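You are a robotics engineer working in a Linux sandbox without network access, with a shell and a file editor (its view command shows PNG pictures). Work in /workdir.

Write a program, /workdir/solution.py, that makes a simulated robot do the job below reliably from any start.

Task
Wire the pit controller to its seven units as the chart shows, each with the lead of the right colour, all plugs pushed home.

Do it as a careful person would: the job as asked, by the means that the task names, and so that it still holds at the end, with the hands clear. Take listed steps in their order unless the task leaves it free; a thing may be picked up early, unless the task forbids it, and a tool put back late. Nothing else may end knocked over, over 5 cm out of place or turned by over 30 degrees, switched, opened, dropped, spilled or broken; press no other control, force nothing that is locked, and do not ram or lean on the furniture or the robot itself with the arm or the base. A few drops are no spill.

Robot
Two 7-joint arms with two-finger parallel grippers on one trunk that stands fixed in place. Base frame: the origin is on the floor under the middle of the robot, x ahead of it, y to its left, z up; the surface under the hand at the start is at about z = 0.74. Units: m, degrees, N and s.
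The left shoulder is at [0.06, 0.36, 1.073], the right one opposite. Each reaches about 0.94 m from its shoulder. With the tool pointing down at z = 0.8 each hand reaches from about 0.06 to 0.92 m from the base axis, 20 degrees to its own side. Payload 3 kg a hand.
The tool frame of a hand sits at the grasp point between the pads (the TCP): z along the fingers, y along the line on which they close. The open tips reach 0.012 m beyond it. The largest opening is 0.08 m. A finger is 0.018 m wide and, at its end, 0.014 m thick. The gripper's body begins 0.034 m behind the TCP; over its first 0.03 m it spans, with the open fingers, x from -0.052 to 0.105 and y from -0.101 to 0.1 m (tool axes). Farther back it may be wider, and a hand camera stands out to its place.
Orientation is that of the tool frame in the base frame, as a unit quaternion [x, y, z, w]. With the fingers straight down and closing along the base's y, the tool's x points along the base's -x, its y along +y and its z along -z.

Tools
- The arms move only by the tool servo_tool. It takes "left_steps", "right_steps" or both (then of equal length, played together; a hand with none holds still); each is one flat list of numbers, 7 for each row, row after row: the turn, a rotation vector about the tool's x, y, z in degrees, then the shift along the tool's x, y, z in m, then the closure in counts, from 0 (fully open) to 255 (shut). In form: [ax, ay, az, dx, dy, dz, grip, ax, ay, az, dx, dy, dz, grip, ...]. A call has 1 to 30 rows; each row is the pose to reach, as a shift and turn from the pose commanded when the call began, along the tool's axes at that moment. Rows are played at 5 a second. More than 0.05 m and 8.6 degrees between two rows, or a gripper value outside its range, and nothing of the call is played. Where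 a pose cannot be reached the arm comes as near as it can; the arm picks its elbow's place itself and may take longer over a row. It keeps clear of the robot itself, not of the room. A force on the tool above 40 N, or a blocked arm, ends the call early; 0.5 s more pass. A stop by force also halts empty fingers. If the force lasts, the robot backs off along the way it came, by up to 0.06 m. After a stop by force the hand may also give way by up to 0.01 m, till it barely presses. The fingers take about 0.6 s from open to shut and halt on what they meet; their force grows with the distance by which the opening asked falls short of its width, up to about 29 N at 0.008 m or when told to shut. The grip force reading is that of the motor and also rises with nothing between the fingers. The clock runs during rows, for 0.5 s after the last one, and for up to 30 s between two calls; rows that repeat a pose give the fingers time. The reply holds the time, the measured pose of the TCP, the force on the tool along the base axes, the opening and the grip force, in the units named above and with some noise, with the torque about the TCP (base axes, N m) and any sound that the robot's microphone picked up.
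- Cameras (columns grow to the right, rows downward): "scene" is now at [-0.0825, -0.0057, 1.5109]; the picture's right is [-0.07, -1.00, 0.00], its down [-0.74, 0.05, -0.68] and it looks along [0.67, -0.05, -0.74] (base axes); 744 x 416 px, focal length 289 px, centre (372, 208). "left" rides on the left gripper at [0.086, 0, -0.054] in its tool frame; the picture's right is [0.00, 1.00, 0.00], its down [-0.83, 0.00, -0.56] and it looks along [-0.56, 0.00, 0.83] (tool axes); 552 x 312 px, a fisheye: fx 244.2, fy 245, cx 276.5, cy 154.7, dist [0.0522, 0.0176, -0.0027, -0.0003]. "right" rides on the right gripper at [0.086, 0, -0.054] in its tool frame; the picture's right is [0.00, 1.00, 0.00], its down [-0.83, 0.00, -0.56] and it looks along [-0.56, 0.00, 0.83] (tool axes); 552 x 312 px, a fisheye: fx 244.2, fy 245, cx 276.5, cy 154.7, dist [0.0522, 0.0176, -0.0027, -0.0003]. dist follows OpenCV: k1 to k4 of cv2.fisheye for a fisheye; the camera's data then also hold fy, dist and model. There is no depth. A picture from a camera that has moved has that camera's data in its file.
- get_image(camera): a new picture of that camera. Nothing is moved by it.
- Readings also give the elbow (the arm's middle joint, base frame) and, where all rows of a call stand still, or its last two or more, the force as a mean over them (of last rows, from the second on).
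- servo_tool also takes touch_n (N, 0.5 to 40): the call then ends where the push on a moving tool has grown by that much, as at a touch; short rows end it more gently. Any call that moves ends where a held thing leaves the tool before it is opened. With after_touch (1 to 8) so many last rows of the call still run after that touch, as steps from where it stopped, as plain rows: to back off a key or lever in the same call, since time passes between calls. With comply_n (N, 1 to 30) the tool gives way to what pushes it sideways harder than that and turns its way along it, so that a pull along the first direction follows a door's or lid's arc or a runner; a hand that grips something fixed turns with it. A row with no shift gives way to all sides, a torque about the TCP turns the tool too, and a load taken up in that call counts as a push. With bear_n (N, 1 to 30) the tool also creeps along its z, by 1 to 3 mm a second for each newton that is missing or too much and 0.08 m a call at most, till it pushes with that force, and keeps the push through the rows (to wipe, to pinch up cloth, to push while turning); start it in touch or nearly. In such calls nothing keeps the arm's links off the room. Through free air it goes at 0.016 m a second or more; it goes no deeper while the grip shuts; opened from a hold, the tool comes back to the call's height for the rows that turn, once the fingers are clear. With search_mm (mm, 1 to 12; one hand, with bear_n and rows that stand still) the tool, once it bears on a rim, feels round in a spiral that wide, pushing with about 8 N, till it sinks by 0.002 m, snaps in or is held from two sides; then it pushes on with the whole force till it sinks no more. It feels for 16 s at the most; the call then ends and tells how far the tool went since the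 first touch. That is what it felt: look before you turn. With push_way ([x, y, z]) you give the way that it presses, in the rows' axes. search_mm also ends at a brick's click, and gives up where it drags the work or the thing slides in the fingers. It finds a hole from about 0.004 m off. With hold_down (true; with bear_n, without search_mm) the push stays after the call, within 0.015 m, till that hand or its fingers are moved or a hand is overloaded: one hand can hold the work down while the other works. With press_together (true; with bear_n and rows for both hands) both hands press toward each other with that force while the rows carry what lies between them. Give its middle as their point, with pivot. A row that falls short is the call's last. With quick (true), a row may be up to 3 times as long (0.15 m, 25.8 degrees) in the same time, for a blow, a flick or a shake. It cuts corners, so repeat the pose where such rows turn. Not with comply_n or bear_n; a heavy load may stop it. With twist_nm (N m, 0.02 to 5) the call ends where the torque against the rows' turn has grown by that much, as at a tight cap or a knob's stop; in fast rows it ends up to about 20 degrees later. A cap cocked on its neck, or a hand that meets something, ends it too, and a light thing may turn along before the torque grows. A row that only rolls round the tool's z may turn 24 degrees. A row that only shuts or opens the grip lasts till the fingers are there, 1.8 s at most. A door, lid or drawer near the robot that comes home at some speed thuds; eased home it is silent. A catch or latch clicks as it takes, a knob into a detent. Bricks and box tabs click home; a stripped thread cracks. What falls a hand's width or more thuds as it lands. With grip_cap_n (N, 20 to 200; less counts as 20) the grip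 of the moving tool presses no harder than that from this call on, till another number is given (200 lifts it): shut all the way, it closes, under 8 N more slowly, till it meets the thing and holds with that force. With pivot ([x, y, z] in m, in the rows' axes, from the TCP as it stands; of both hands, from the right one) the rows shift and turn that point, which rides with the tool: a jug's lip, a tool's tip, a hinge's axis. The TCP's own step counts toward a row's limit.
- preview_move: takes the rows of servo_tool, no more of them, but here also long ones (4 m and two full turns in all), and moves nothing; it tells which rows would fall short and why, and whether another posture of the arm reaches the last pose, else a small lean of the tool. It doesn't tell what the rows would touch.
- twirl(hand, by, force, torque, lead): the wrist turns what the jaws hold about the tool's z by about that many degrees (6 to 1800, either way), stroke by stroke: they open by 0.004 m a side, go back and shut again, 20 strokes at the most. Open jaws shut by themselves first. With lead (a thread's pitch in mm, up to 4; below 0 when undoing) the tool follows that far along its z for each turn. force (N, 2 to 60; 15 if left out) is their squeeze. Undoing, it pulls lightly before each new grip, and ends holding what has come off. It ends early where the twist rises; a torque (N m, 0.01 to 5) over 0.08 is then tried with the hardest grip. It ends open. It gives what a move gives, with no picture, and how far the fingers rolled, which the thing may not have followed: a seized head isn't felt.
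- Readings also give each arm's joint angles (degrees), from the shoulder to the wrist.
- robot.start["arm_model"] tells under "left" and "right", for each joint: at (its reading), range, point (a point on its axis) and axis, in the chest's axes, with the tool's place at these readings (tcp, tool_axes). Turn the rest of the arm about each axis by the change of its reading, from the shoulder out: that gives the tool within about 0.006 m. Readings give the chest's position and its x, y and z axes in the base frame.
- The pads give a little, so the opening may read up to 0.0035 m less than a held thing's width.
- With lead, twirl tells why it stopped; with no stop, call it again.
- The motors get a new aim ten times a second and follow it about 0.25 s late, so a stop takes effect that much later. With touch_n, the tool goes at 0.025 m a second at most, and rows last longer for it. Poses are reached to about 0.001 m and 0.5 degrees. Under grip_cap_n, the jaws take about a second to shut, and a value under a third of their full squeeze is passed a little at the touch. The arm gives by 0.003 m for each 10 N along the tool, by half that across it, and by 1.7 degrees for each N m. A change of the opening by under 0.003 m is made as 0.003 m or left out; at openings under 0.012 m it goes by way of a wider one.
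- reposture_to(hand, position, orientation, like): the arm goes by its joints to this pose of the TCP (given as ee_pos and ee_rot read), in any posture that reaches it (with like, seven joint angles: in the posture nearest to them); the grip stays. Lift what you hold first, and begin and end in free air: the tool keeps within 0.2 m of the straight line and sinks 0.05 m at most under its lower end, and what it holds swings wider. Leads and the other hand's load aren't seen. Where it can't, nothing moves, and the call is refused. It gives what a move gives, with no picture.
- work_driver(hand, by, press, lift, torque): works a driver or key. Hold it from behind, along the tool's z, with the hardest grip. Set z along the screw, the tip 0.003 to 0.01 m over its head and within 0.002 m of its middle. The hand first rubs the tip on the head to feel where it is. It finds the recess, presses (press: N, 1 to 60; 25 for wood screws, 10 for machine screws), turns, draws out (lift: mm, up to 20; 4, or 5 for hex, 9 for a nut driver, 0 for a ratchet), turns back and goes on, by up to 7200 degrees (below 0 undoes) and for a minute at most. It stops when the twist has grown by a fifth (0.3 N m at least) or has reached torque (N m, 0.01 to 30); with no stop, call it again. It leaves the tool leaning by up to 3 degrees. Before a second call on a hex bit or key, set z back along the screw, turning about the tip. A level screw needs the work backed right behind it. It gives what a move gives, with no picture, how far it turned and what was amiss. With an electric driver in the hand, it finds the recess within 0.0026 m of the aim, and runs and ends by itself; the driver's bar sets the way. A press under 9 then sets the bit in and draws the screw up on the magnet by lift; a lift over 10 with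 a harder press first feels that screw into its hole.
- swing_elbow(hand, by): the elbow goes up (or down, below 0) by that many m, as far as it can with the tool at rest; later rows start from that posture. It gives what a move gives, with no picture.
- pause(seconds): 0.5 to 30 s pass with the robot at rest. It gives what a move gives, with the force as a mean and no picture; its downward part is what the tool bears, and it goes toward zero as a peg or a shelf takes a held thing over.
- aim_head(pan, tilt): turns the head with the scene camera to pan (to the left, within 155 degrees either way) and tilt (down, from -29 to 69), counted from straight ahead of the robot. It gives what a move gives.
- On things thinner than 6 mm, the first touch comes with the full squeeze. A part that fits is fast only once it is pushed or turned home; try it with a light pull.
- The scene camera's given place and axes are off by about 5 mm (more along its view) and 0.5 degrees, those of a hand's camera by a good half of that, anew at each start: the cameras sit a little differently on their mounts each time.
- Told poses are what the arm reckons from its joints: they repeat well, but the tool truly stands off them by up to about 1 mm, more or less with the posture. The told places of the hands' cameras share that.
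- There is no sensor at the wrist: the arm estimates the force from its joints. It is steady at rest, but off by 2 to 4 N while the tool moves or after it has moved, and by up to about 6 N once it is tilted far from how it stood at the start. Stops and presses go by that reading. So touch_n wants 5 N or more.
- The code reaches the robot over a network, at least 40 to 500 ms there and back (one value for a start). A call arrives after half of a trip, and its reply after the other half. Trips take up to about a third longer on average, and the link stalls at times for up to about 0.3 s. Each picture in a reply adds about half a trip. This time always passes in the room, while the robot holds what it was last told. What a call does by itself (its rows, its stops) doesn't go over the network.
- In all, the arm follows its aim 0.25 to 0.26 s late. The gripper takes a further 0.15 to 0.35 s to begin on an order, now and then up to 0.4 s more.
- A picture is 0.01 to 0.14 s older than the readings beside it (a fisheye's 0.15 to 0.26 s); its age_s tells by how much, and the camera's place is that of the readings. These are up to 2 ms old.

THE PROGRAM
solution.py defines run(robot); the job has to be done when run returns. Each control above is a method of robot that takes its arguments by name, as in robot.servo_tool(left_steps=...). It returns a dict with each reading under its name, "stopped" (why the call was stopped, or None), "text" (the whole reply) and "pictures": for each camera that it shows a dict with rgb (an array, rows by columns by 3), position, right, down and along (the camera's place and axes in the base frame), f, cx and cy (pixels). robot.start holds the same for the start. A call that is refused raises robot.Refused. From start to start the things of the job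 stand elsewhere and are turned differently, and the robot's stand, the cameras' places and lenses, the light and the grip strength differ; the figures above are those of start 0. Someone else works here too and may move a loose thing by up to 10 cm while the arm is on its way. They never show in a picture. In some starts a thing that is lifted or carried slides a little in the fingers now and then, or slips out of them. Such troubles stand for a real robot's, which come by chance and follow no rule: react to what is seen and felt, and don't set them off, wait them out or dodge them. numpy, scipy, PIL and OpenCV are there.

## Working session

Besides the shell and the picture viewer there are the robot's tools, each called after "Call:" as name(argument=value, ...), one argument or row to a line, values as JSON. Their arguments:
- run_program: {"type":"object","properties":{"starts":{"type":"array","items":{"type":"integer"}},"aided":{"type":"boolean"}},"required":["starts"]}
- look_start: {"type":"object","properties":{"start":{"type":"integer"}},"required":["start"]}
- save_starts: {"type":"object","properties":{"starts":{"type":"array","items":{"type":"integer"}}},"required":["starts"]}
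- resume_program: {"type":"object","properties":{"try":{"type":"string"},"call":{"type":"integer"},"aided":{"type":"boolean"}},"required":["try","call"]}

Start 0 reads:
time_s: 0.0
left_ee_pos: [0.6075, 0.2146, 1.1124]
left_ee_rot: [-0.001, 1.0, 0.0, 0.0]
left_force: [0.0, 0.0, 0.0]
left_moment: [0.0, 0.0, 0.0]
left_gripper_width: 0.08
left_grip_force: 0.1
left_joint angles: [10.5, 1.6, 4.5, 110.3, -0.1, 68.0, 15.0]
left_elbow: [0.1492, 0.3371, 1.3869]
right_ee_pos: [0.6213, -0.2663, 1.0678]
right_ee_rot: [0.0, 1.0, 0.0, 0.0]
right_force: [0.0, 0.0, 0.0]
right_moment: [0.0, 0.0, 0.0]
right_gripper_width: 0.08
right_grip_force: 0.1
right_joint angles: [5.2, 3.9, 4.4, 114.2, -0.3, 61.9, 9.7]
right_elbow: [0.1623, -0.344, 1.3831]
chest position: [-0.0002, -0.0, 1.0729]
chest axes: [[1.0, 0.0, 0.0], [0.0, 1.0, 0.0], [0.0, 0.0, 1.0]]
head pan, tilt: [-4.0, 47.5]
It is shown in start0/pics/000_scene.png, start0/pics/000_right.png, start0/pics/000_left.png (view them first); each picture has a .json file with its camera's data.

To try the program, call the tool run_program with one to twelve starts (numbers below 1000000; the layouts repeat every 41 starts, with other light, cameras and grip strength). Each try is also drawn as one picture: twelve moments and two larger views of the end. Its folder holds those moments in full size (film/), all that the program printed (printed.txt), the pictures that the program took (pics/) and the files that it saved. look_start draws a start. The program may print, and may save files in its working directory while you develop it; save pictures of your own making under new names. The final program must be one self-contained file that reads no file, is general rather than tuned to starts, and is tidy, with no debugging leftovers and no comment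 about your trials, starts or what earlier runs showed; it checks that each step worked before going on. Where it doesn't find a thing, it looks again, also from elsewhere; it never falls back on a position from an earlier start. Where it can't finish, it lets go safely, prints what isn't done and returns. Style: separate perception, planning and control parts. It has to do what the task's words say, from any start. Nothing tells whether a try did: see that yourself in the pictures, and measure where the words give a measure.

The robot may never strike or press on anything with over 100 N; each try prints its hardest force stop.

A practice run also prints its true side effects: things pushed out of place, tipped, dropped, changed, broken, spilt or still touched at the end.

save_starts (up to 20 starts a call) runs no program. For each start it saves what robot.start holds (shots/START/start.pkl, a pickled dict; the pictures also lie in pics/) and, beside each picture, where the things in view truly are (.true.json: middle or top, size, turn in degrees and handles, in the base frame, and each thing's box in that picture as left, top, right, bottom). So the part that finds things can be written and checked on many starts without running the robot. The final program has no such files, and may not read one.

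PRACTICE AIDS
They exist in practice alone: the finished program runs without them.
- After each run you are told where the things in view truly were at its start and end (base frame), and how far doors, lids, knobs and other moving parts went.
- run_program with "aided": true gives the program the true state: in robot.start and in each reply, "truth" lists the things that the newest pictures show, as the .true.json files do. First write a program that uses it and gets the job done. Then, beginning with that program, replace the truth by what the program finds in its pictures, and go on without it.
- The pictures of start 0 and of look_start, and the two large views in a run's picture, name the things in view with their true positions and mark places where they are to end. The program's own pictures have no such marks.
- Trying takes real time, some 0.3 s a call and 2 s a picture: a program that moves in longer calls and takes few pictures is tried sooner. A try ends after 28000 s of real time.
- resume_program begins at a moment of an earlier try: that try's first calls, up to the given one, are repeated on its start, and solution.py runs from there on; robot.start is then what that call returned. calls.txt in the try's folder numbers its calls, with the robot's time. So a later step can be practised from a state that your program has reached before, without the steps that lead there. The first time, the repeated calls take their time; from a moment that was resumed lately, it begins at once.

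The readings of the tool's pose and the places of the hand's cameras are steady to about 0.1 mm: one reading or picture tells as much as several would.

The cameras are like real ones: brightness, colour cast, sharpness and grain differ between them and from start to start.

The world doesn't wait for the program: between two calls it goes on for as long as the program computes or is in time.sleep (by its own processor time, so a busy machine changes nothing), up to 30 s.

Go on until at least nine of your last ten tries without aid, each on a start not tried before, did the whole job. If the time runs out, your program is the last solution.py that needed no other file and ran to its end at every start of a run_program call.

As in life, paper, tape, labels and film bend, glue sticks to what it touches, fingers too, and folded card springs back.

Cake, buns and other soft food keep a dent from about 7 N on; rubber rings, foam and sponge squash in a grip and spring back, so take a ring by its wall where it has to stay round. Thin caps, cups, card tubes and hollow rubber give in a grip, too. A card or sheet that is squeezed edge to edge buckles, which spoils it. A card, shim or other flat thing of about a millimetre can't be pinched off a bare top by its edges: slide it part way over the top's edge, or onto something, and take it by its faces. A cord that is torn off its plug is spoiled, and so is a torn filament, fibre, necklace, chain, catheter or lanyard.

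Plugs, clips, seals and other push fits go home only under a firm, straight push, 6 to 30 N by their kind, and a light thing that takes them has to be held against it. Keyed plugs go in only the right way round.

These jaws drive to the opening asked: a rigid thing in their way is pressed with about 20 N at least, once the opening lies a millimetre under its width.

```bash
cd /workdir && ls -laR . | head -50 && cat start0/pics/*.json && nproc && free -g && python3 -c "import cv2, numpy, scipy; print(cv2.__version__, numpy.__version__, scipy.__version__)"; pip list 2>/dev/null
```

```text
.:
total 16
drwxr-xr-x  4 agent agent 4096 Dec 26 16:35 .
drwxr-xr-x 22 root  root  4096 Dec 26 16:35 ..
drwxr-xr-x  2 agent agent 4096 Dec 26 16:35 pics
drwxr-xr-x  3 agent agent 4096 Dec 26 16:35 start0

./pics:
total 8
drwxr-xr-x 2 agent agent 4096 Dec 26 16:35 .
drwxr-xr-x 4 agent agent 4096 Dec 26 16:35 ..

./start0:
total 12
drwxr-xr-x 3 agent agent 4096 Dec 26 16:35 .
drwxr-xr-x 4 agent agent 4096 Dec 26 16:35 ..
drwxr-xr-x 2 agent agent 4096 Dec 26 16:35 pics

./start0/pics:
total 996
drwxr-xr-x 2 agent agent   4096 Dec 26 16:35 .
drwxr-xr-x 3 agent agent   4096 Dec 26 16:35 ..
-rw-r--r-- 1 agent agent    272 Jan  1  1970 000_left.json
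-rw-r--r-- 1 agent agent 268709 Jan  1  1970 000_left.png
-rw-r--r-- 1 agent agent    270 Jan  1  1970 000_right.json
-rw-r--r-- 1 agent agent 281209 Jan  1  1970 000_right.png
-rw-r--r-- 1 agent agent    201 Jan  1  1970 000_scene.json
-rw-r--r-- 1 agent agent 446127 Jan  1  1970 000_scene.png
{"position": [0.5221, 0.2145, 1.1664], "right": [-0.0006, 1.0, 0.0007], "down": [0.8275, 0.0001, 0.5614], "along": [0.5614, 0.0009, -0.8275], "f": 244.2, "cx": 276.5, "cy": 154.7, "fy": 245.0, "dist": [0.0522, 0.0176, -0.0027, -0.0003], "model": "fisheye", "age_s": 0.198}{"position": [0.534, -0.2669, 1.1212], "right": [-0.0, 1.0, 0.0006], "down": [0.8277, -0.0003, 0.5612], "along": [0.5612, 0.0005, -0.8277], "f": 244.2, "cx": 276.5, "cy": 154.7, "fy": 245.0, "dist": [0.0522, 0.0176, -0.0027, -0.0003], "model": "fisheye", "age_s": 0.203}{"position": [-0.0825, -0.0057, 1.5109], "right": [-0.0699, -0.9976, 0.0], "down": [-0.7357, 0.0516, -0.6754], "along": [0.6737, -0.0472, -0.7375], "f": 288.6, "cx": 372.0, "cy": 208.0, "age_s": 0.028}2
               total        used        free      shared  buff/cache   available
Mem:               3           0           3           0           0           3
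Swap:              0           0           0
4.12.0 2.3.5 1.16.1
```

View /workdir/start0/pics/000_scene.png

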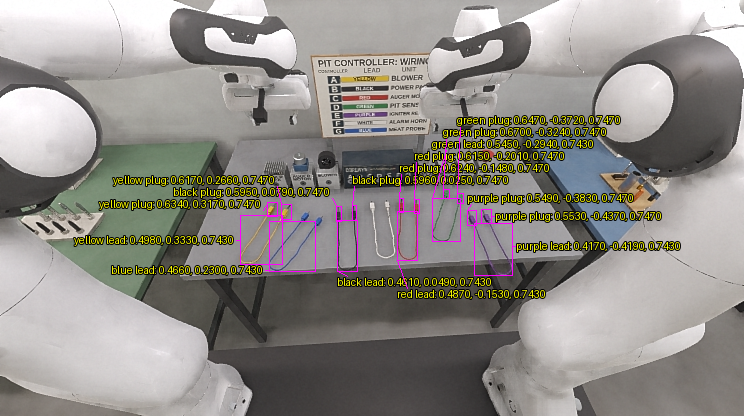

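View /workdir/start0/pics/000_right.png

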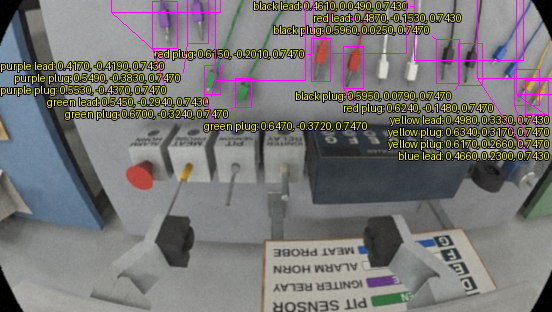

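View /workdir/start0/pics/000_left.png

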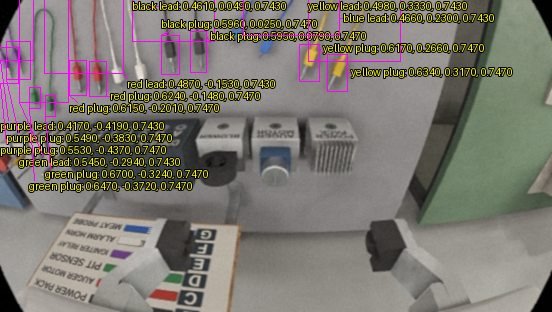

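Call:
save_starts(
  starts=[0,1,2,3,4,5,6,7,8,9,10,11,12,13,14,15,16,17,18,19],
)

```text
shots/0: start.pkl, pics/000_scene.true.json, pics/000_right.true.json, pics/000_left.true.json
shots/1: start.pkl, pics/000_scene.true.json, pics/000_right.true.json, pics/000_left.true.json
shots/2: start.pkl, pics/000_scene.true.json, pics/000_right.true.json, pics/000_left.true.json
shots/3: start.pkl, pics/000_scene.true.json, pics/000_right.true.json, pics/000_left.true.json
shots/4: start.pkl, pics/000_scene.true.json, pics/000_right.true.json, pics/000_left.true.json
shots/5: start.pkl, pics/000_scene.true.json, pics/000_right.true.json, pics/000_left.true.json
shots/6: start.pkl, pics/000_scene.true.json, pics/000_right.true.json, pics/000_left.true.json
shots/7: start.pkl, pics/000_scene.true.json, pics/000_right.true.json, pics/000_left.true.json
shots/8: start.pkl, pics/000_scene.true.json, pics/000_right.true.json, pics/000_left.true.json
shots/9: start.pkl, pics/000_scene.true.json, pics/000_right.true.json, pics/000_left.true.json
shots/10: start.pkl, pics/000_scene.true.json, pics/000_right.true.json, pics/000_left.true.json
shots/11: start.pkl, pics/000_scene.true.json, pics/000_right.true.json, pics/000_left.true.json
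shots/12: start.pkl, pics/000_scene.true.json, pics/000_right.true.json, pics/000_left.true.json
shots/13: start.pkl, pics/000_scene.true.json, pics/000_right.true.json, pics/000_left.true.json
shots/14: start.pkl, pics/000_scene.true.json, pics/000_right.true.json, pics/000_left.true.json
shots/15: start.pkl, pics/000_scene.true.json, pics/000_right.true.json, pics/000_left.true.json
shots/16: start.pkl, pics/000_scene.true.json, pics/000_right.true.json, pics/000_left.true.json
shots/17: start.pkl, pics/000_scene.true.json, pics/000_right.true.json, pics/000_left.true.json
shots/18: start.pkl, pics/000_scene.true.json, pics/000_right.true.json, pics/000_left.true.json
shots/19: start.pkl, pics/000_scene.true.json, pics/000_right.true.json, pics/000_left.true.json
```

Call:
look_start(
  start=1,
)

```text
time_s: 0.0
left_ee_pos: [0.5537, 0.3106, 1.0591]
left_ee_rot: [0.0, 1.0, 0.0, 0.0]
left_force: [0.0, 0.0, 0.0]
left_moment: [0.0, 0.0, 0.0]
left_gripper_width: 0.08
left_grip_force: 0.1
left_joint angles: [2.1, -8.0, 3.6, 129.6, 0.6, 58.4, 5.3]
left_elbow: [0.0981, 0.3529, 1.3971]
right_ee_pos: [0.6637, -0.1809, 1.1017]
right_ee_rot: [0.0, 1.0, 0.001, 0.0]
right_force: [0.0, 0.0, 0.0]
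right_moment: [0.0, 0.0, 0.0]
right_gripper_width: 0.08
right_grip_force: 0.1
right_joint angles: [12.6, 13.3, 4.4, 96.7, -1.0, 70.1, 17.2]
right_elbow: [0.207, -0.3212, 1.362]
chest position: [-0.0001, -0.0, 1.0731]
chest axes: [[1.0, -0.0002, 0.0], [0.0002, 1.0, 0.0], [0.0, 0.0, 1.0]]
head pan, tilt: [-3.0, 51.9]
pictures: runs/002_start1/pics/000_scene.png, runs/002_start1/pics/000_right.png, runs/002_start1/pics/000_left.png
```

```bash
cd /workdir && ls shots/0 shots/0/pics && cat shots/0/pics/000_scene.true.json && echo && cat shots/0/pics/000_right.true.json | head -c 3000; python3 -c "
import pickle
s=pickle.load(open('shots/0/start.pkl','rb'))
for k,v in s.items():
    if k=='pictures':
        for c,p in v.items(): print(c,{a:(b if a!='rgb' else b.shape) for a,b in p.items()})
    else: print(k,repr(v))
"
```

```text
shots/0:
pics
start.pkl

shots/0/pics:
000_left.json
000_left.png
000_left.true.json
000_right.json
000_right.png
000_right.true.json
000_scene.json
000_scene.png
000_scene.true.json
{"time_s": 0.0, "things": [{"name": "black lead", "centre": [0.461, 0.049, 0.743], "corners": [[0.564, 0.024, 0.747], [0.563, 0.079, 0.747], [0.381, 0.072, 0.742], [0.379, 0.027, 0.742]], "top_z": 0.748, "box": [337, 220, 357, 271]}, {"name": "black plug", "centre": [0.595, 0.079, 0.747], "size": [0.015, 0.015, 0.068], "yaw": -89.0, "tilt": 90, "foot_top_z": [0.74, 0.755], "box": [336, 206, 341, 221]}, {"name": "black plug", "centre": [0.596, 0.025, 0.747], "size": [0.015, 0.015, 0.068], "yaw": -89.0, "tilt": 90, "foot_top_z": [0.74, 0.755], "box": [352, 205, 356, 220]}, {"name": "red lead", "centre": [0.487, -0.153, 0.743], "corners": [[0.593, -0.143, 0.747], [0.407, -0.124, 0.742], [0.401, -0.159, 0.742], [0.584, -0.196, 0.747]], "top_z": 0.748, "box": [397, 211, 417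, 260]}, {"name": "red plug", "centre": [0.624, -0.148, 0.747], "size": [0.015, 0.015, 0.068], "yaw": -100.0, "tilt": 90, "foot_top_z": [0.74, 0.755], "box": [399, 198, 403, 212]}, {"name": "red plug", "centre": [0.615, -0.201, 0.747], "size": [0.015, 0.015, 0.068], "yaw": -100.0, "tilt": 90, "foot_top_z": [0.74, 0.755], "box": [414, 199, 419, 213]}, {"name": "yellow lead", "centre": [0.498, 0.333, 0.743], "corners": [[0.604, 0.327, 0.747], [0.425, 0.378, 0.742], [0.419, 0.332, 0.742], [0.587, 0.275, 0.747]], "top_z": 0.748, "box": [240, 215, 282, 264]}, {"name": "yellow plug", "centre": [0.634, 0.317, 0.747], "size": [0.015, 0.015, 0.068], "yaw": -108.0, "tilt": 90, "foot_top_z": [0.74, 0.755], "box": [267, 202, 277, 216]}, {"name": "yellow plug", "centre": [0.617, 0.266, 0.747], "size": [0.015, 0.015, 0.068], "yaw": -108.0, "tilt": 90, "foot_top_z": [0.74, 0.755], "box": [281, 204, 291, 219]}, {"name": "purple lead", "centre": [0.417, -0.419, 0.743], "corners": [[0.521, -0.439, 0.747], [0.517, -0.385, 0.747], [0.333, -0.404, 0.74], [0.344, -0.449, 0.74]], "top_z": 0.748, "box": [474, 223, 512, 275]}, {"name": "purple plug", "centre": [0.549, -0.383, 0.747], "size": [0.015, 0.015, 0.068], "yaw": -86.0, "tilt": 90, "foot_top_z": [0.74, 0.755], "box": [467, 210, 476, 225]}, {"name": "purple plug", "centre": [0.553, -0.437, 0.747], "size": [0.015, 0.015, 0.068], "yaw": -86.0, "tilt": 90, "foot_top_z": [0.74, 0.755], "box": [481, 209, 491, 223]}, {"name": "green lead", "centre": [0.545, -0.294, 0.743], "corners": [[0.648, -0.313, 0.747], [0.483, -0.237, 0.742], [0.461, -0.276, 0.742], [0.625, -0.362, 0.747]], "top_z": 0.748, "box": [432, 198, 460, 241]}, {"name": "green plug", "centre": [0.67, -0.324, 0.747], "size": [0.015, 0.015, 0.052], "yaw": -116.0, "tilt": 90, "foot_top_z":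 [0.74, 0.755], "box": [443, 189, 449, 198]}, {"name": "green plug", "centre": [0.647, -0.372, 0.747], "size": [0.015, 0.015, 0.052], "yaw": -116.0, "tilt": 90, "foot_top_z": [0.74, 0.755], "box": [457, 193, 463, 203]}, {"name": "blue lead", "centre": [0.466, 0.23, 0.743], "corners": [[0.568, 0.206, 0.747], [0.402, 0.287, 0.742], [0.384, 0.252, 0.742], [0.543, 0.158, 0.747]], "top_z": 0.748, "box": [269, 221, 315, 271]}]}
{"time_s": 0.0, "things": [{"name": "black lead", "centre": [0.461, 0.049, 0.743], "corners": [[0.564, 0.024, 0.747], [0.563, 0.079, 0.747], [0.381, 0.072, 0.742], [0.379, 0.027, 0.742]], "top_z": 0.748, "box": [414, -90, 523, 60]}, {"name": "black plug", "centre": [0.595, 0.079, 0.747], "size": [0.015, 0.015, 0.068], "yaw": -89.0, "tilt": 90, "foot_top_z": [0.74, 0.755], "box": [458, 43, 482, 85]}, {"name": "black plug", "centre": [0.596, 0.025, 0.747], "size": [0.015, 0.015, 0.068], "yaw": -89.0, "tilt": 90, "foot_top_z": [0.74, 0.755], "box": [436, 39, 459, 83]}, {"name": "red lead", "centre": [0.487, -0.153, 0.743], "corners": [[0.593, -0.143, 0.747], [0.407, -0.124, 0.742], [0.401, -0.159, 0.742], [0.584, -0.196, 0.747]], "top_z": 0.748, "box": [313, -90, 406, 53]}, {"name": "red plug", "centre": [0.624, -0.148, 0.747], "size": [0.015, 0.015, 0.068], "yaw": -100.0, "tilt": 90, "foot_top_z": [0.74, 0.755], "box": [343, 46, 363, 88]}, {"name": "red plug", "centre": [0.615, -0.201, 0.747], "size": [0.015, 0.015, 0.068], "yaw": -100.0, "tilt": 90, "foot_top_z": [0.74, 0.755], "box": [311, 38, 330, 81]}, {"name": "yellow lead", "centre": [0.498, 0.333, 0.743], "corners": [[0.604, 0.327, 0.747], [0.425, 0.378, 0.742], [0.419, 0.332, 0.742], [0.587, 0.275, 0.747]], "top_z": 0.748, "box": [516, -3, 575, 94]}, {"name": "yellow plug", "centre": [0.634, 0.317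, 0.747], "size": [0.015, 0.015, 0.068], "yaw": -108.0, "tilt": 90, "foot_top_z": [0.74, 0.755], "box": [525, 80, 548, 114]}, {"name": "yellow plug", "centre": [0.617, 0.266, 0.747], "size": [0.015, 0.015, 0.068], "yaw": -108.0, "tilt": 90, "foot_top_z": [0.74, 0.755], "box": [514, 69, 539, 105]}, {"name": "purple lead", "centre": [0.417, -0.419, 0.743], "corners": [[0.521, -0.439, 0.747], [0.517, -0.385, 0.747], [0.333, -0.404, 0.74], [0.344, -0.449, 0.74]], "top_z": 0.748, "box": [111, -132, 220, 12]}, {"name": "purple plug", "centre": [0.549, -0.383, 0.747], "size": [0.015, 0.015, 0.068], "yaw": -86.0, "tilt": 90, "foot_top_z": [0.74, 0.755], "box": [187, -5, 208, 43]}, {"name": "purple plug", "centre": [0.553, -0.437, 0.747], "size": [0.015, 0.015, 0.068], "yaw": -86.0, "tilt": 90, "foot_top_z": [0.74, 0.755], "box": [152, 1, 177, 48]}, {"name": "green lead", "centre": [0.545, -0.294, 0.743], "corners": [[0.648, -0.313, 0.747], [0.483, -0.237, 0.742], [0.461, -0.276, 0.742], [0.625, -0.362, 0.747]], "top_z": 0.748, "box": [215, -47, 305, 80]}, {"name": "green plug", "centre": [0.67, -0.324, 0.747], "size": [0.015, 0.015, 0.052], "yaw": -116.0, "tilt": 90, "foot_top_z": [0.74, 0.755], "box": [235, 78, 251, 107]}, {"name": "green plug", "centre": [0.647, -0.372, 0.747], "size": [0.015, 0.015, 0.052], "yaw": -116.0, "tilt": 90, "foot_top_z": [0.74, 0.755], "box": [204, 65, 220, 94]}, {"name": "blue lead", "centre": [0.466, 0.23, 0.743], "corners": [[0.568, 0.206, 0.747], [0.402, 0.287, 0.742], [0.384, 0.252, 0.742], [0.543, 0.158, 0.747]], "top_z": 0.748, "box": [477, -55, 573, 78]}]}stopped None
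text 'time_s: 0.0\nleft_ee_pos: [0.6075, 0.2146, 1.1124]\nleft_ee_rot: [-0.001, 1.0, 0.0, 0.0]\nleft_force: [0.0, 0.0, 0.0]\nleft_moment: [0.0, 0.0, 0.0]\nleft_gripper_width: 0.08\nleft_grip_force: 0.1\nleft_joint angles: [10.5, 1.6, 4.5, 110.3, -0.1, 68.0, 15.0]\nleft_elbow: [0.1492, 0.3371, 1.3869]\nright_ee_pos: [0.6213, -0.2663, 1.0678]\nright_ee_rot: [0.0, 1.0, 0.0, 0.0]\nright_force: [0.0, 0.0, 0.0]\nright_moment: [0.0, 0.0, 0.0]\nright_gripper_width: 0.08\nright_grip_force: 0.1\nright_joint angles: [5.2, 3.9, 4.4, 114.2, -0.3, 61.9, 9.7]\nright_elbow: [0.1623, -0.344, 1.3831]\nchest position: [-0.0002, -0.0, 1.0729]\nchest axes: [[1.0, 0.0, 0.0], [0.0, 1.0, 0.0], [0.0, 0.0, 1.0]]\nhead pan, tilt: [-4.0, 47.5]'
time_s 0.0
left_ee_pos [0.6075, 0.2146, 1.1124]
left_ee_rot [-0.001, 1.0, 0.0, 0.0]
left_force [0.0, 0.0, 0.0]
left_moment [0.0, 0.0, 0.0]
left_gripper_width 0.08
left_grip_force 0.1
left_joint angles [10.5, 1.6, 4.5, 110.3, -0.1, 68.0, 15.0]
left_elbow [0.1492, 0.3371, 1.3869]
right_ee_pos [0.6213, -0.2663, 1.0678]
right_ee_rot [0.0, 1.0, 0.0, 0.0]
right_force [0.0, 0.0, 0.0]
right_moment [0.0, 0.0, 0.0]
right_gripper_width 0.08
right_grip_force 0.1
right_joint angles [5.2, 3.9, 4.4, 114.2, -0.3, 61.9, 9.7]
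right_elbow [0.1623, -0.344, 1.3831]
chest position [-0.0002, -0.0, 1.0729]
chest axes [[1.0, 0.0, 0.0], [0.0, 1.0, 0.0], [0.0, 0.0, 1.0]]
head pan, tilt [-4.0, 47.5]
scene {'position': array([-0.0825, -0.0057,  1.5109]), 'right': array([-0.0699, -0.9976,  0.    ]), 'down': array([-0.7357,  0.0516, -0.6754]), 'along': array([ 0.6737, -0.0472, -0.7375]), 'f': 288.6, 'cx': 372.0, 'cy': 208.0, 'age_s': 0.028, 'rgb': (416, 744, 3)}
right {'position': array([ 0.534 , -0.2669,  1.1212]), 'right': array([-0.e+00,  1.e+00,  6.e-04]), 'down': array([ 8.277e-01, -3.000e-04,  5.612e-01]), 'along': array([ 5.612e-01,  5.000e-04, -8.277e-01]), 'f': 244.2, 'cx': 276.5, 'cy': 154.7, 'fy': 245.0, 'dist': array([ 0.0522,  0.0176, -0.0027, -0.0003]), 'model': 'fisheye', 'age_s': 0.203, 'rgb': (312, 552, 3)}
left {'position': array([0.5221, 0.2145, 1.1664]), 'right': array([-6.e-04,  1.e+00,  7.e-04]), 'down': array([8.275e-01, 1.000e-04, 5.614e-01]), 'along': array([ 0.5614,  0.0009, -0.8275]), 'f': 244.2, 'cx': 276.5, 'cy': 154.7, 'fy': 245.0, 'dist': array([ 0.0522,  0.0176, -0.0027, -0.0003]), 'model': 'fisheye', 'age_s': 0.198, 'rgb': (312, 552, 3)}
arm_model {'left': {'at': [10.46, 1.64, 4.45, 110.33, -0.12, 68.03, 15.02], 'range': [[-164.0, 164.0], [-99.0, 99.0], [-164.0, 164.0], [6.0, 174.0], [-164.0, 164.0], [-33.0, 179.0], [-209.0, 119.0]], 'point': [[0.06, 0.36, 0.0], [0.06, 0.36, 0.0], [0.0689, 0.3584, 0.3159], [0.1486, 0.3371, 0.3135], [0.5225, 0.2374, 0.2464], [0.5225, 0.2374, 0.2464], [0.6075, 0.2146, 0.1394]], 'axis': [[0.0, 0.0, -1.0], [0.1816, 0.9834, 0.0], [-0.0281, 0.0052, -0.9996], [0.2574, 0.9663, -0.0022], [-0.8959, 0.2395, 0.3741], [0.2582, 0.9661, -0.0002], [0.0, 0.0002, 1.0]], 'slides': [False, False, False, False, False, False, False], 'tcp': [0.6075, 0.2146, 0.0394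], 'tool_axes': [[-1.0, -0.001, 0.0], [-0.001, 1.0, -0.0002], [0.0, -0.0002, -1.0]]}, 'right': {'at': [5.2, 3.86, 4.36, 114.24, -0.34, 61.92, 9.71], 'range': [[-164.0, 164.0], [-99.0, 99.0], [-164.0, 164.0], [6.0, 174.0], [-164.0, 164.0], [-33.0, 179.0], [-209.0, 119.0]], 'point': [[0.06, -0.36, 0.0], [0.06, -0.36, 0.0], [0.0812, -0.3581, 0.3153], [0.1623, -0.3444, 0.3097], [0.5346, -0.2812, 0.2017], [0.5346, -0.2812, 0.2017], [0.6214, -0.2663, 0.0947]], 'axis': [[0.0, 0.0, 1.0], [-0.0907, 0.9959, 0.0], [0.067, 0.0061, 0.9977], [-0.166, 0.9861, 0.0051], [0.8696, 0.1488, -0.4708], [-0.1687, 0.9857, -0.0001], [-0.0002, -0.0001, -1.0]], 'slides': [False, False, False, False, False, False, False], 'tcp': [0.6213, -0.2663, -0.0053], 'tool_axes': [[-1.0, -0.0001, 0.0002], [-0.0001, 1.0, -0.0001], [-0.0002, -0.0001, -1.0]]}}
```

View /workdir/runs/002_start1/pics/000_scene.png

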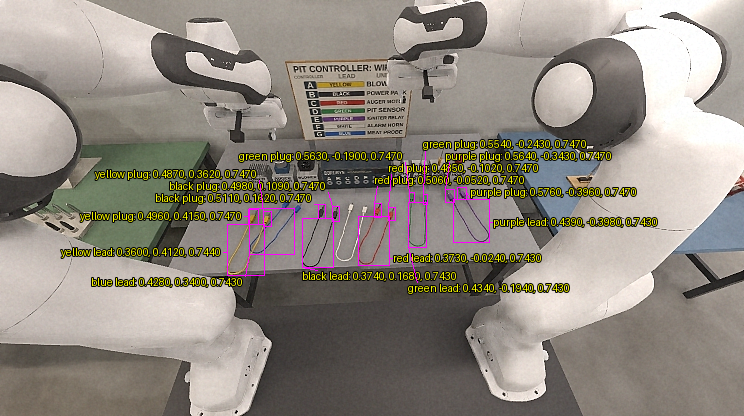

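```bash
cd /workdir && mkdir -p v && cat > mont.py <<'E'
import pickle, cv2, numpy as np, sys
ims=[]
for i in range(20):
    s=pickle.load(open(f'shots/{i}/start.pkl','rb'))
    im=s['pictures']['scene']['rgb'][30:300,170:590]
    im=cv2.resize(im,None,fx=2,fy=2,interpolation=cv2.INTER_CUBIC)
    cv2.putText(im,str(i),(5,25),0,1,(255,0,0),2)
    ims.append(im)
for k in range(0,20,4):
    m=np.vstack([np.hstack(ims[k+j:k+j+2]) for j in (0,2)])
    cv2.imwrite(f'v/m{k//4}.png',m[...,::-1])
E
python3 mont.py
```

```text
(no output)
```

View /workdir/v/m0.png

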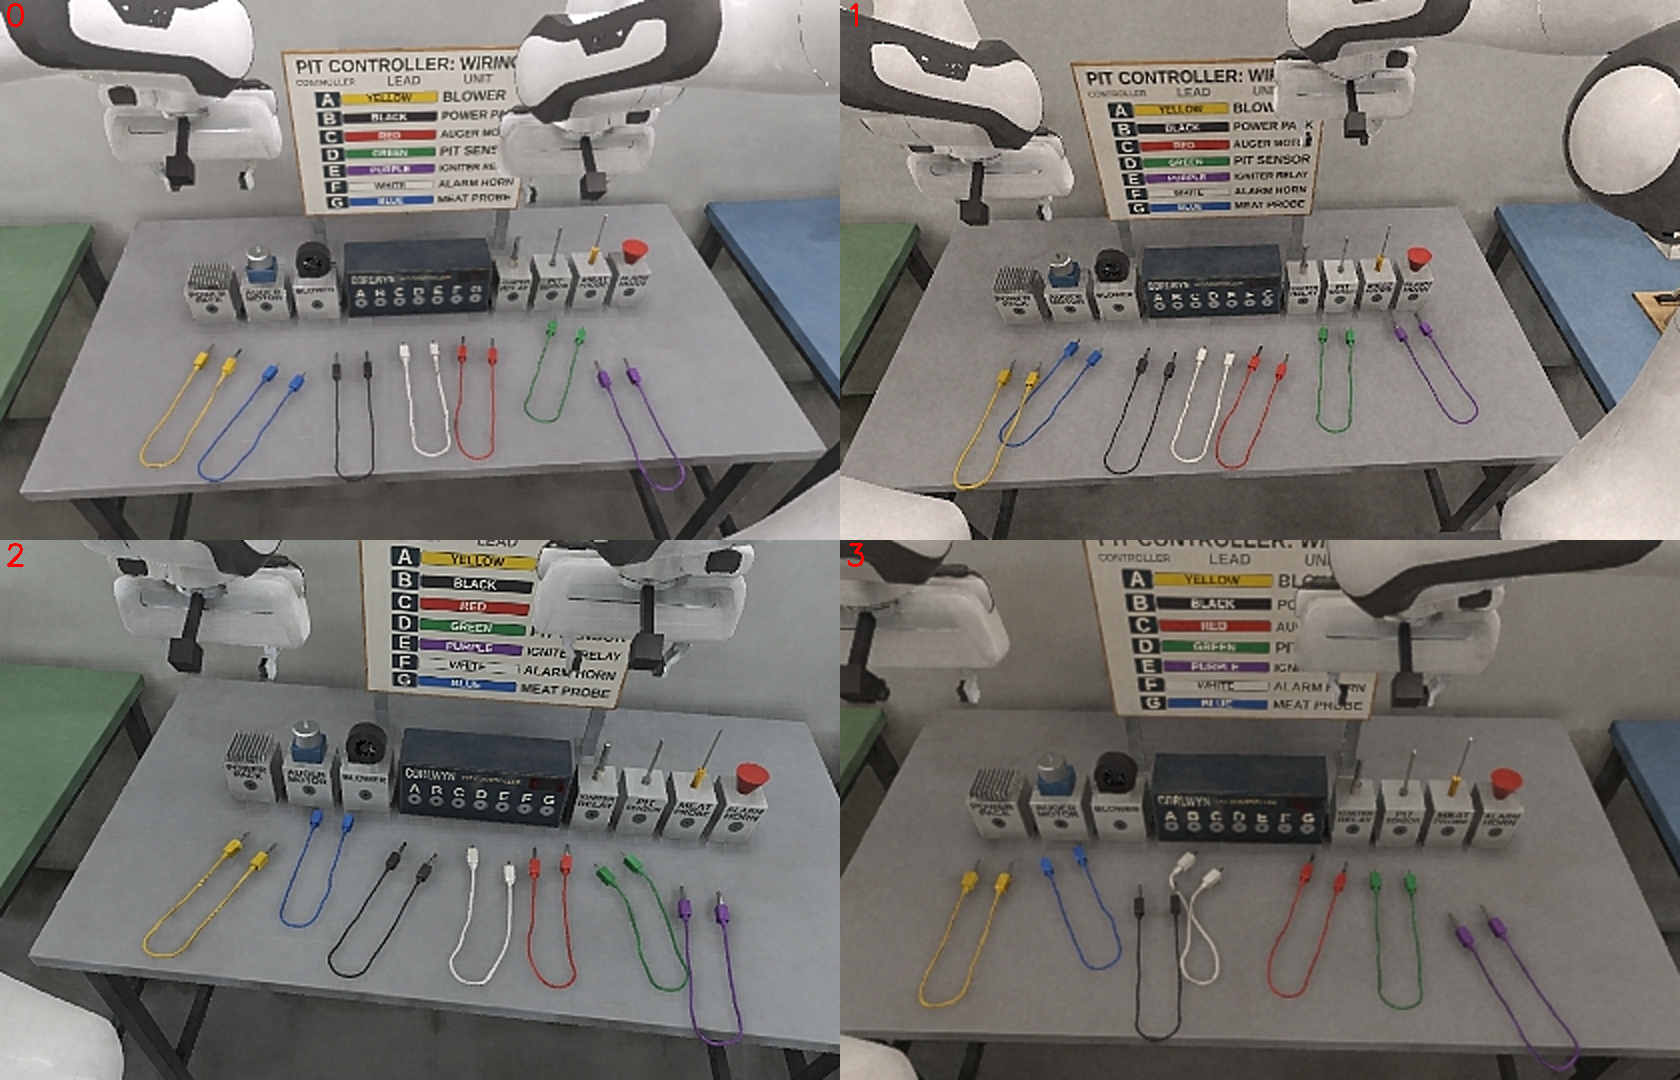

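View /workdir/v/m1.png

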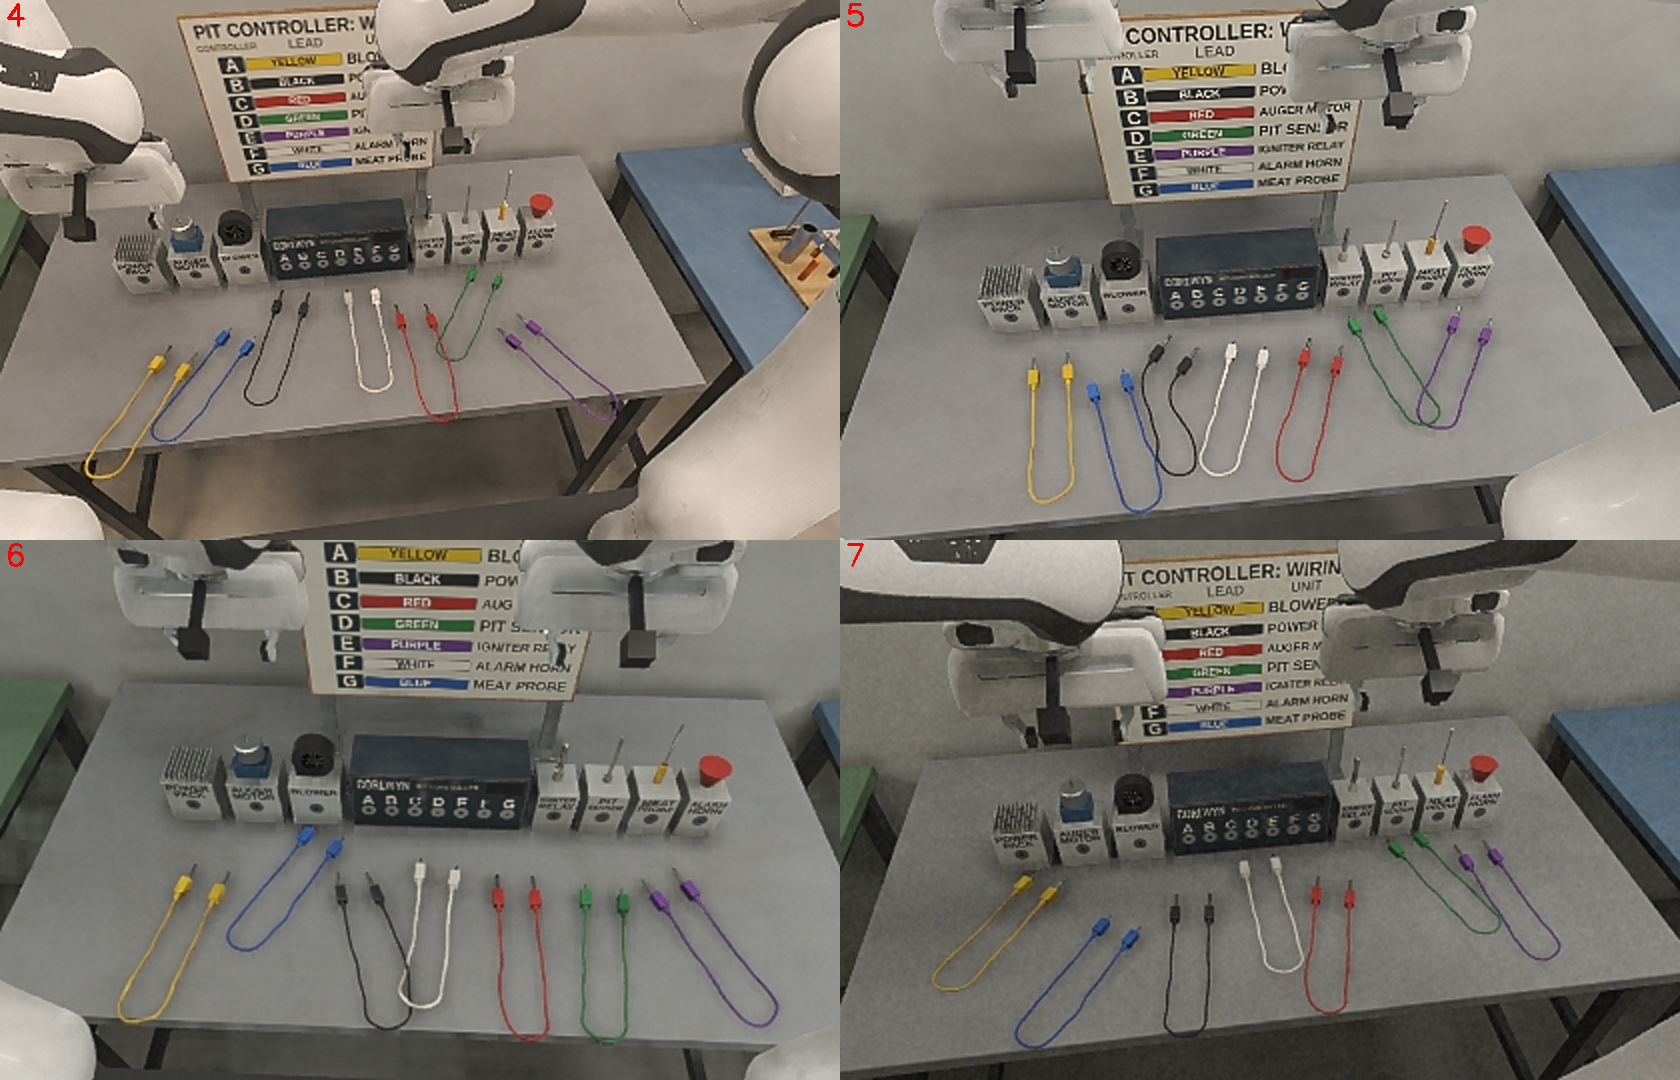

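View /workdir/v/m2.png

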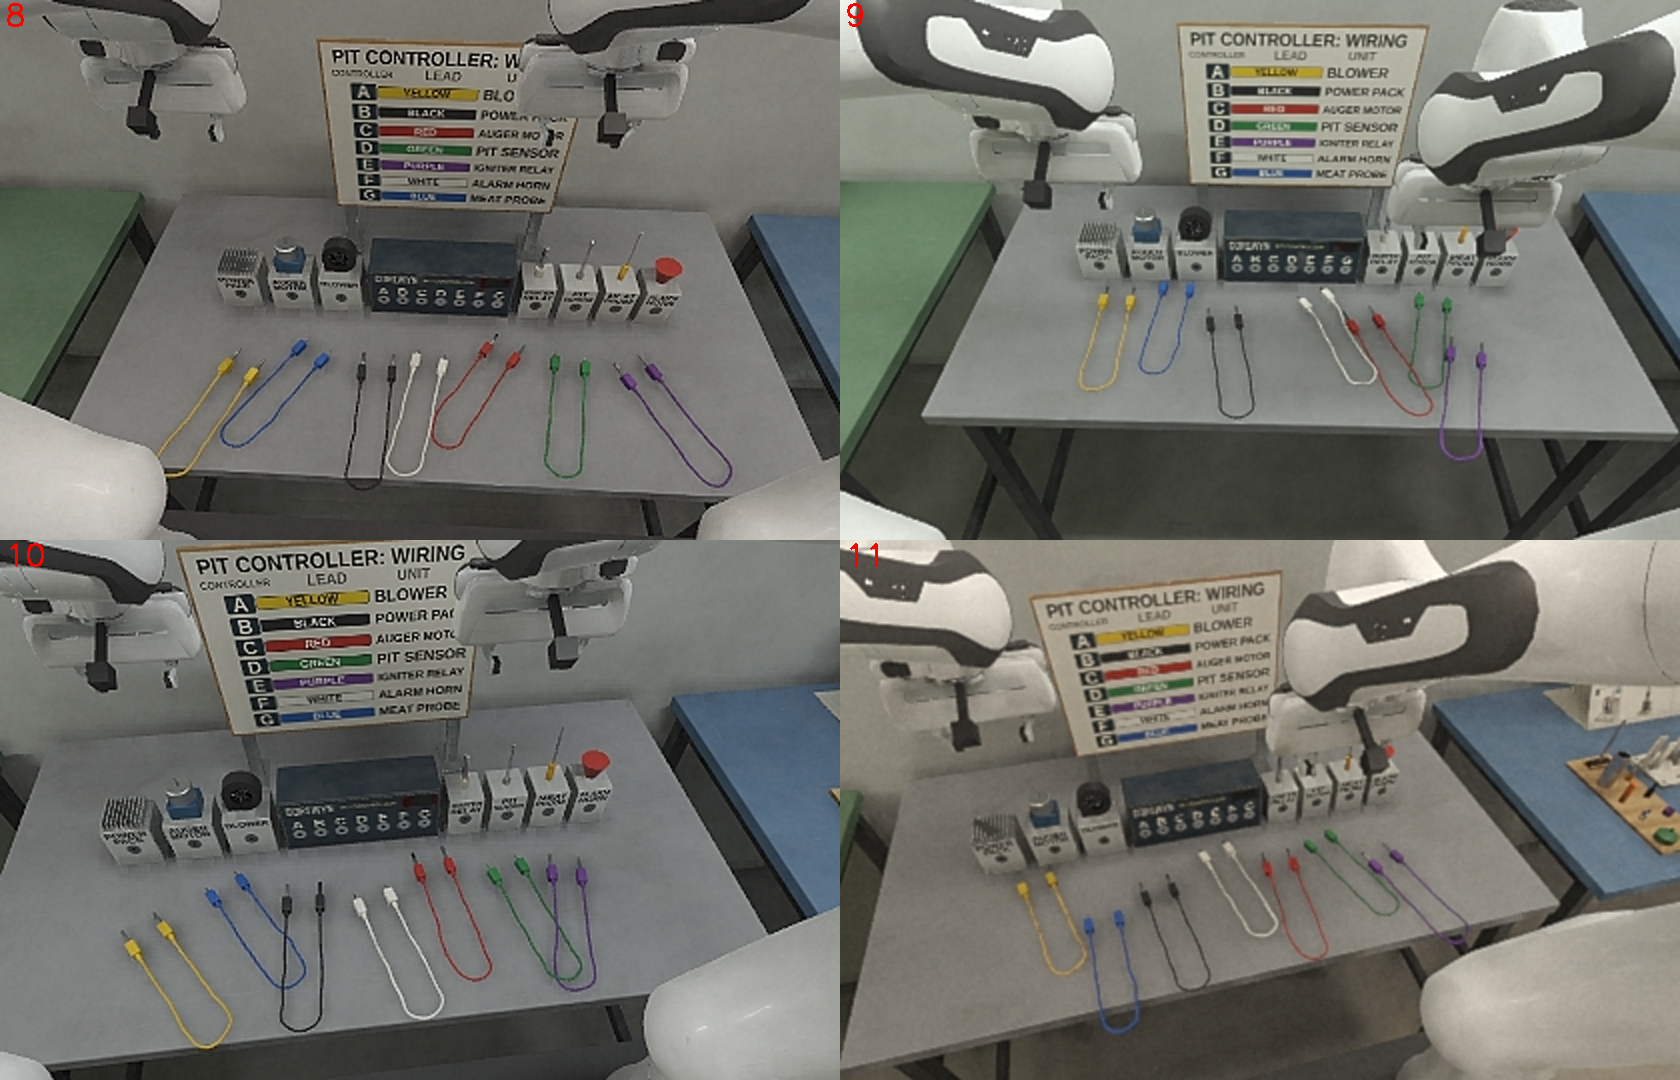

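View /workdir/v/m3.png

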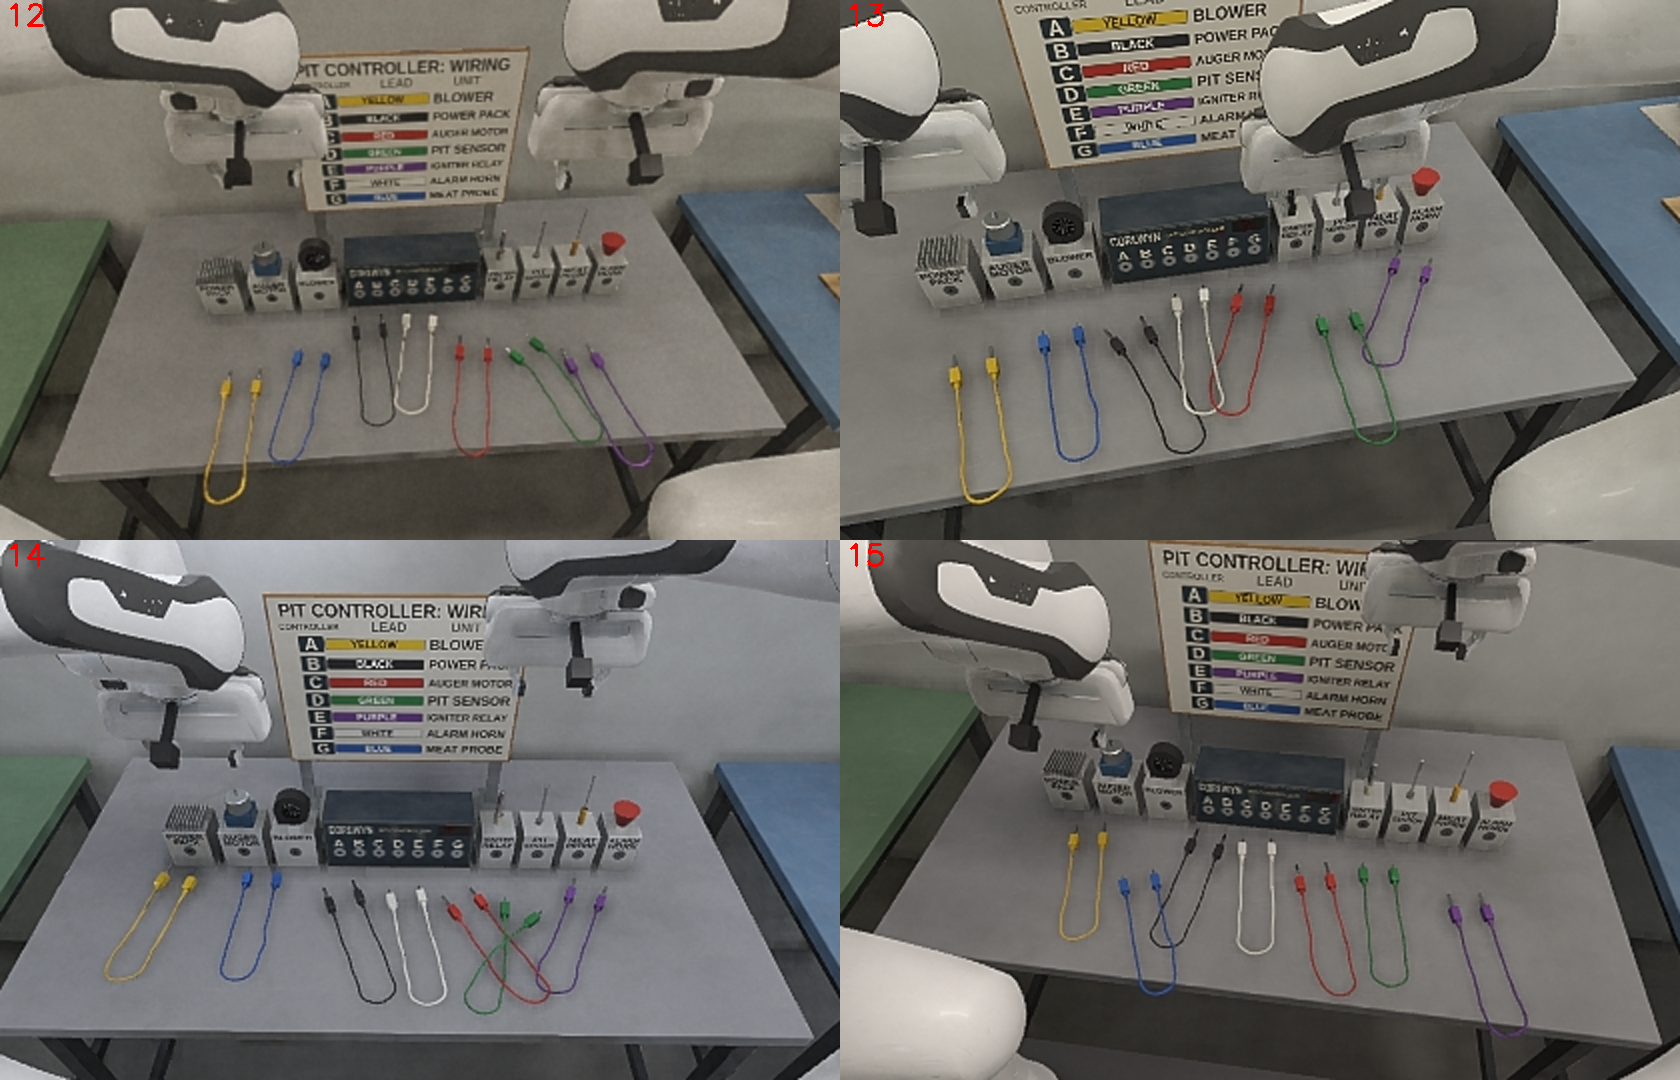

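Call:
save_starts(
  starts=[20,21,22,23,24,25,26,27,28,29,30,31,32,33,34,35,36,37,38,39],
)

```text
shots/20: start.pkl, pics/000_scene.true.json, pics/000_right.true.json, pics/000_left.true.json
shots/21: start.pkl, pics/000_scene.true.json, pics/000_right.true.json, pics/000_left.true.json
shots/22: start.pkl, pics/000_scene.true.json, pics/000_right.true.json, pics/000_left.true.json
shots/23: start.pkl, pics/000_scene.true.json, pics/000_right.true.json, pics/000_left.true.json
shots/24: start.pkl, pics/000_scene.true.json, pics/000_right.true.json, pics/000_left.true.json
shots/25: start.pkl, pics/000_scene.true.json, pics/000_right.true.json, pics/000_left.true.json
shots/26: start.pkl, pics/000_scene.true.json, pics/000_right.true.json, pics/000_left.true.json
shots/27: start.pkl, pics/000_scene.true.json, pics/000_right.true.json, pics/000_left.true.json
shots/28: start.pkl, pics/000_scene.true.json, pics/000_right.true.json, pics/000_left.true.json
shots/29: start.pkl, pics/000_scene.true.json, pics/000_right.true.json, pics/000_left.true.json
shots/30: start.pkl, pics/000_scene.true.json, pics/000_right.true.json, pics/000_left.true.json
shots/31: start.pkl, pics/000_scene.true.json, pics/000_right.true.json, pics/000_left.true.json
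shots/32: start.pkl, pics/000_scene.true.json, pics/000_right.true.json, pics/000_left.true.json
shots/33: start.pkl, pics/000_scene.true.json, pics/000_right.true.json, pics/000_left.true.json
shots/34: start.pkl, pics/000_scene.true.json, pics/000_right.true.json, pics/000_left.true.json
shots/35: start.pkl, pics/000_scene.true.json, pics/000_right.true.json, pics/000_left.true.json
shots/36: start.pkl, pics/000_scene.true.json, pics/000_right.true.json, pics/000_left.true.json
shots/37: start.pkl, pics/000_scene.true.json, pics/000_right.true.json, pics/000_left.true.json
shots/38: start.pkl, pics/000_scene.true.json, pics/000_right.true.json, pics/000_left.true.json
shots/39: start.pkl, pics/000_scene.true.json, pics/000_right.true.json, pics/000_left.true.json
```

```bash
cd /workdir && cat > mont.py <<'E'
import pickle, cv2, numpy as np, sys, json
ims=[]
for i in range(16,40):
    s=pickle.load(open(f'shots/{i}/start.pkl','rb'))
    im=s['pictures']['scene']['rgb'][30:310,170:590]
    im=cv2.resize(im,None,fx=1.15,fy=1.15,interpolation=cv2.INTER_CUBIC)
    cv2.putText(im,str(i),(5,25),0,1,(255,0,0),2)
    ims.append(im)
for k in range(0,24,12):
    m=np.vstack([np.hstack(ims[k+j:k+j+4]) for j in (0,4,8)])
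    cv2.imwrite(f'v/m{k//12}.png',m[...,::-1])
names={}
for i in range(40):
    al={}
    for c in ('scene','left','right'):
        for t in json.load(open(f'shots/{i}/pics/000_{c}.true.json'))['things']:
            al[(t['name'],tuple(t.get('centre',t.get('top'))))]=t
    for (n,c),t in al.items():
        names.setdefault(n,[]).append((i,t))
for n,v in names.items():
    C=np.array([t['centre'] for i,t in v])
    print(n,len(v),C.min(0),C.max(0), set(tuple(t.get('size',())) for i,t in v), (min(t['yaw'] for i,t in v),max(t['yaw'] for i,t in v)) if 'yaw' in v[0][1] else '')
E
python3 mont.py
```

```text
black lead 40 [ 0.302 -0.052  0.743] [0.544 0.198 0.746] {()} 
black plug 80 [ 0.436 -0.047  0.747] [0.68  0.206 0.748] {(0.015, 0.015, 0.068)} (-124.0, -65.0)
red lead 40 [ 0.314 -0.262  0.743] [ 0.54  -0.024  0.745] {()} 
red plug 80 [ 0.423 -0.291  0.747] [0.675 0.001 0.748] {(0.015, 0.015, 0.068)} (-123.0, -50.0)
yellow lead 40 [0.294 0.171 0.742] [0.579 0.454 0.744] {()} 
yellow plug 80 [0.405 0.176 0.747] [0.714 0.457 0.748] {(0.015, 0.015, 0.068)} (-125.0, -53.0)
purple lead 40 [ 0.298 -0.523  0.742] [ 0.55  -0.257  0.749] {()} 
purple plug 80 [ 0.418 -0.534  0.747] [ 0.684 -0.265  0.748] {(0.015, 0.015, 0.068)} (-128.0, -56.0)
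green lead 40 [ 0.296 -0.441  0.743] [ 0.595 -0.137  0.759] {()} 
green plug 80 [ 0.402 -0.422  0.747] [ 0.723 -0.112  0.748] {(0.015, 0.015, 0.052)} (-121.0, 85.0)
blue lead 40 [0.318 0.053 0.742] [0.62  0.34  0.748] {()} 
```

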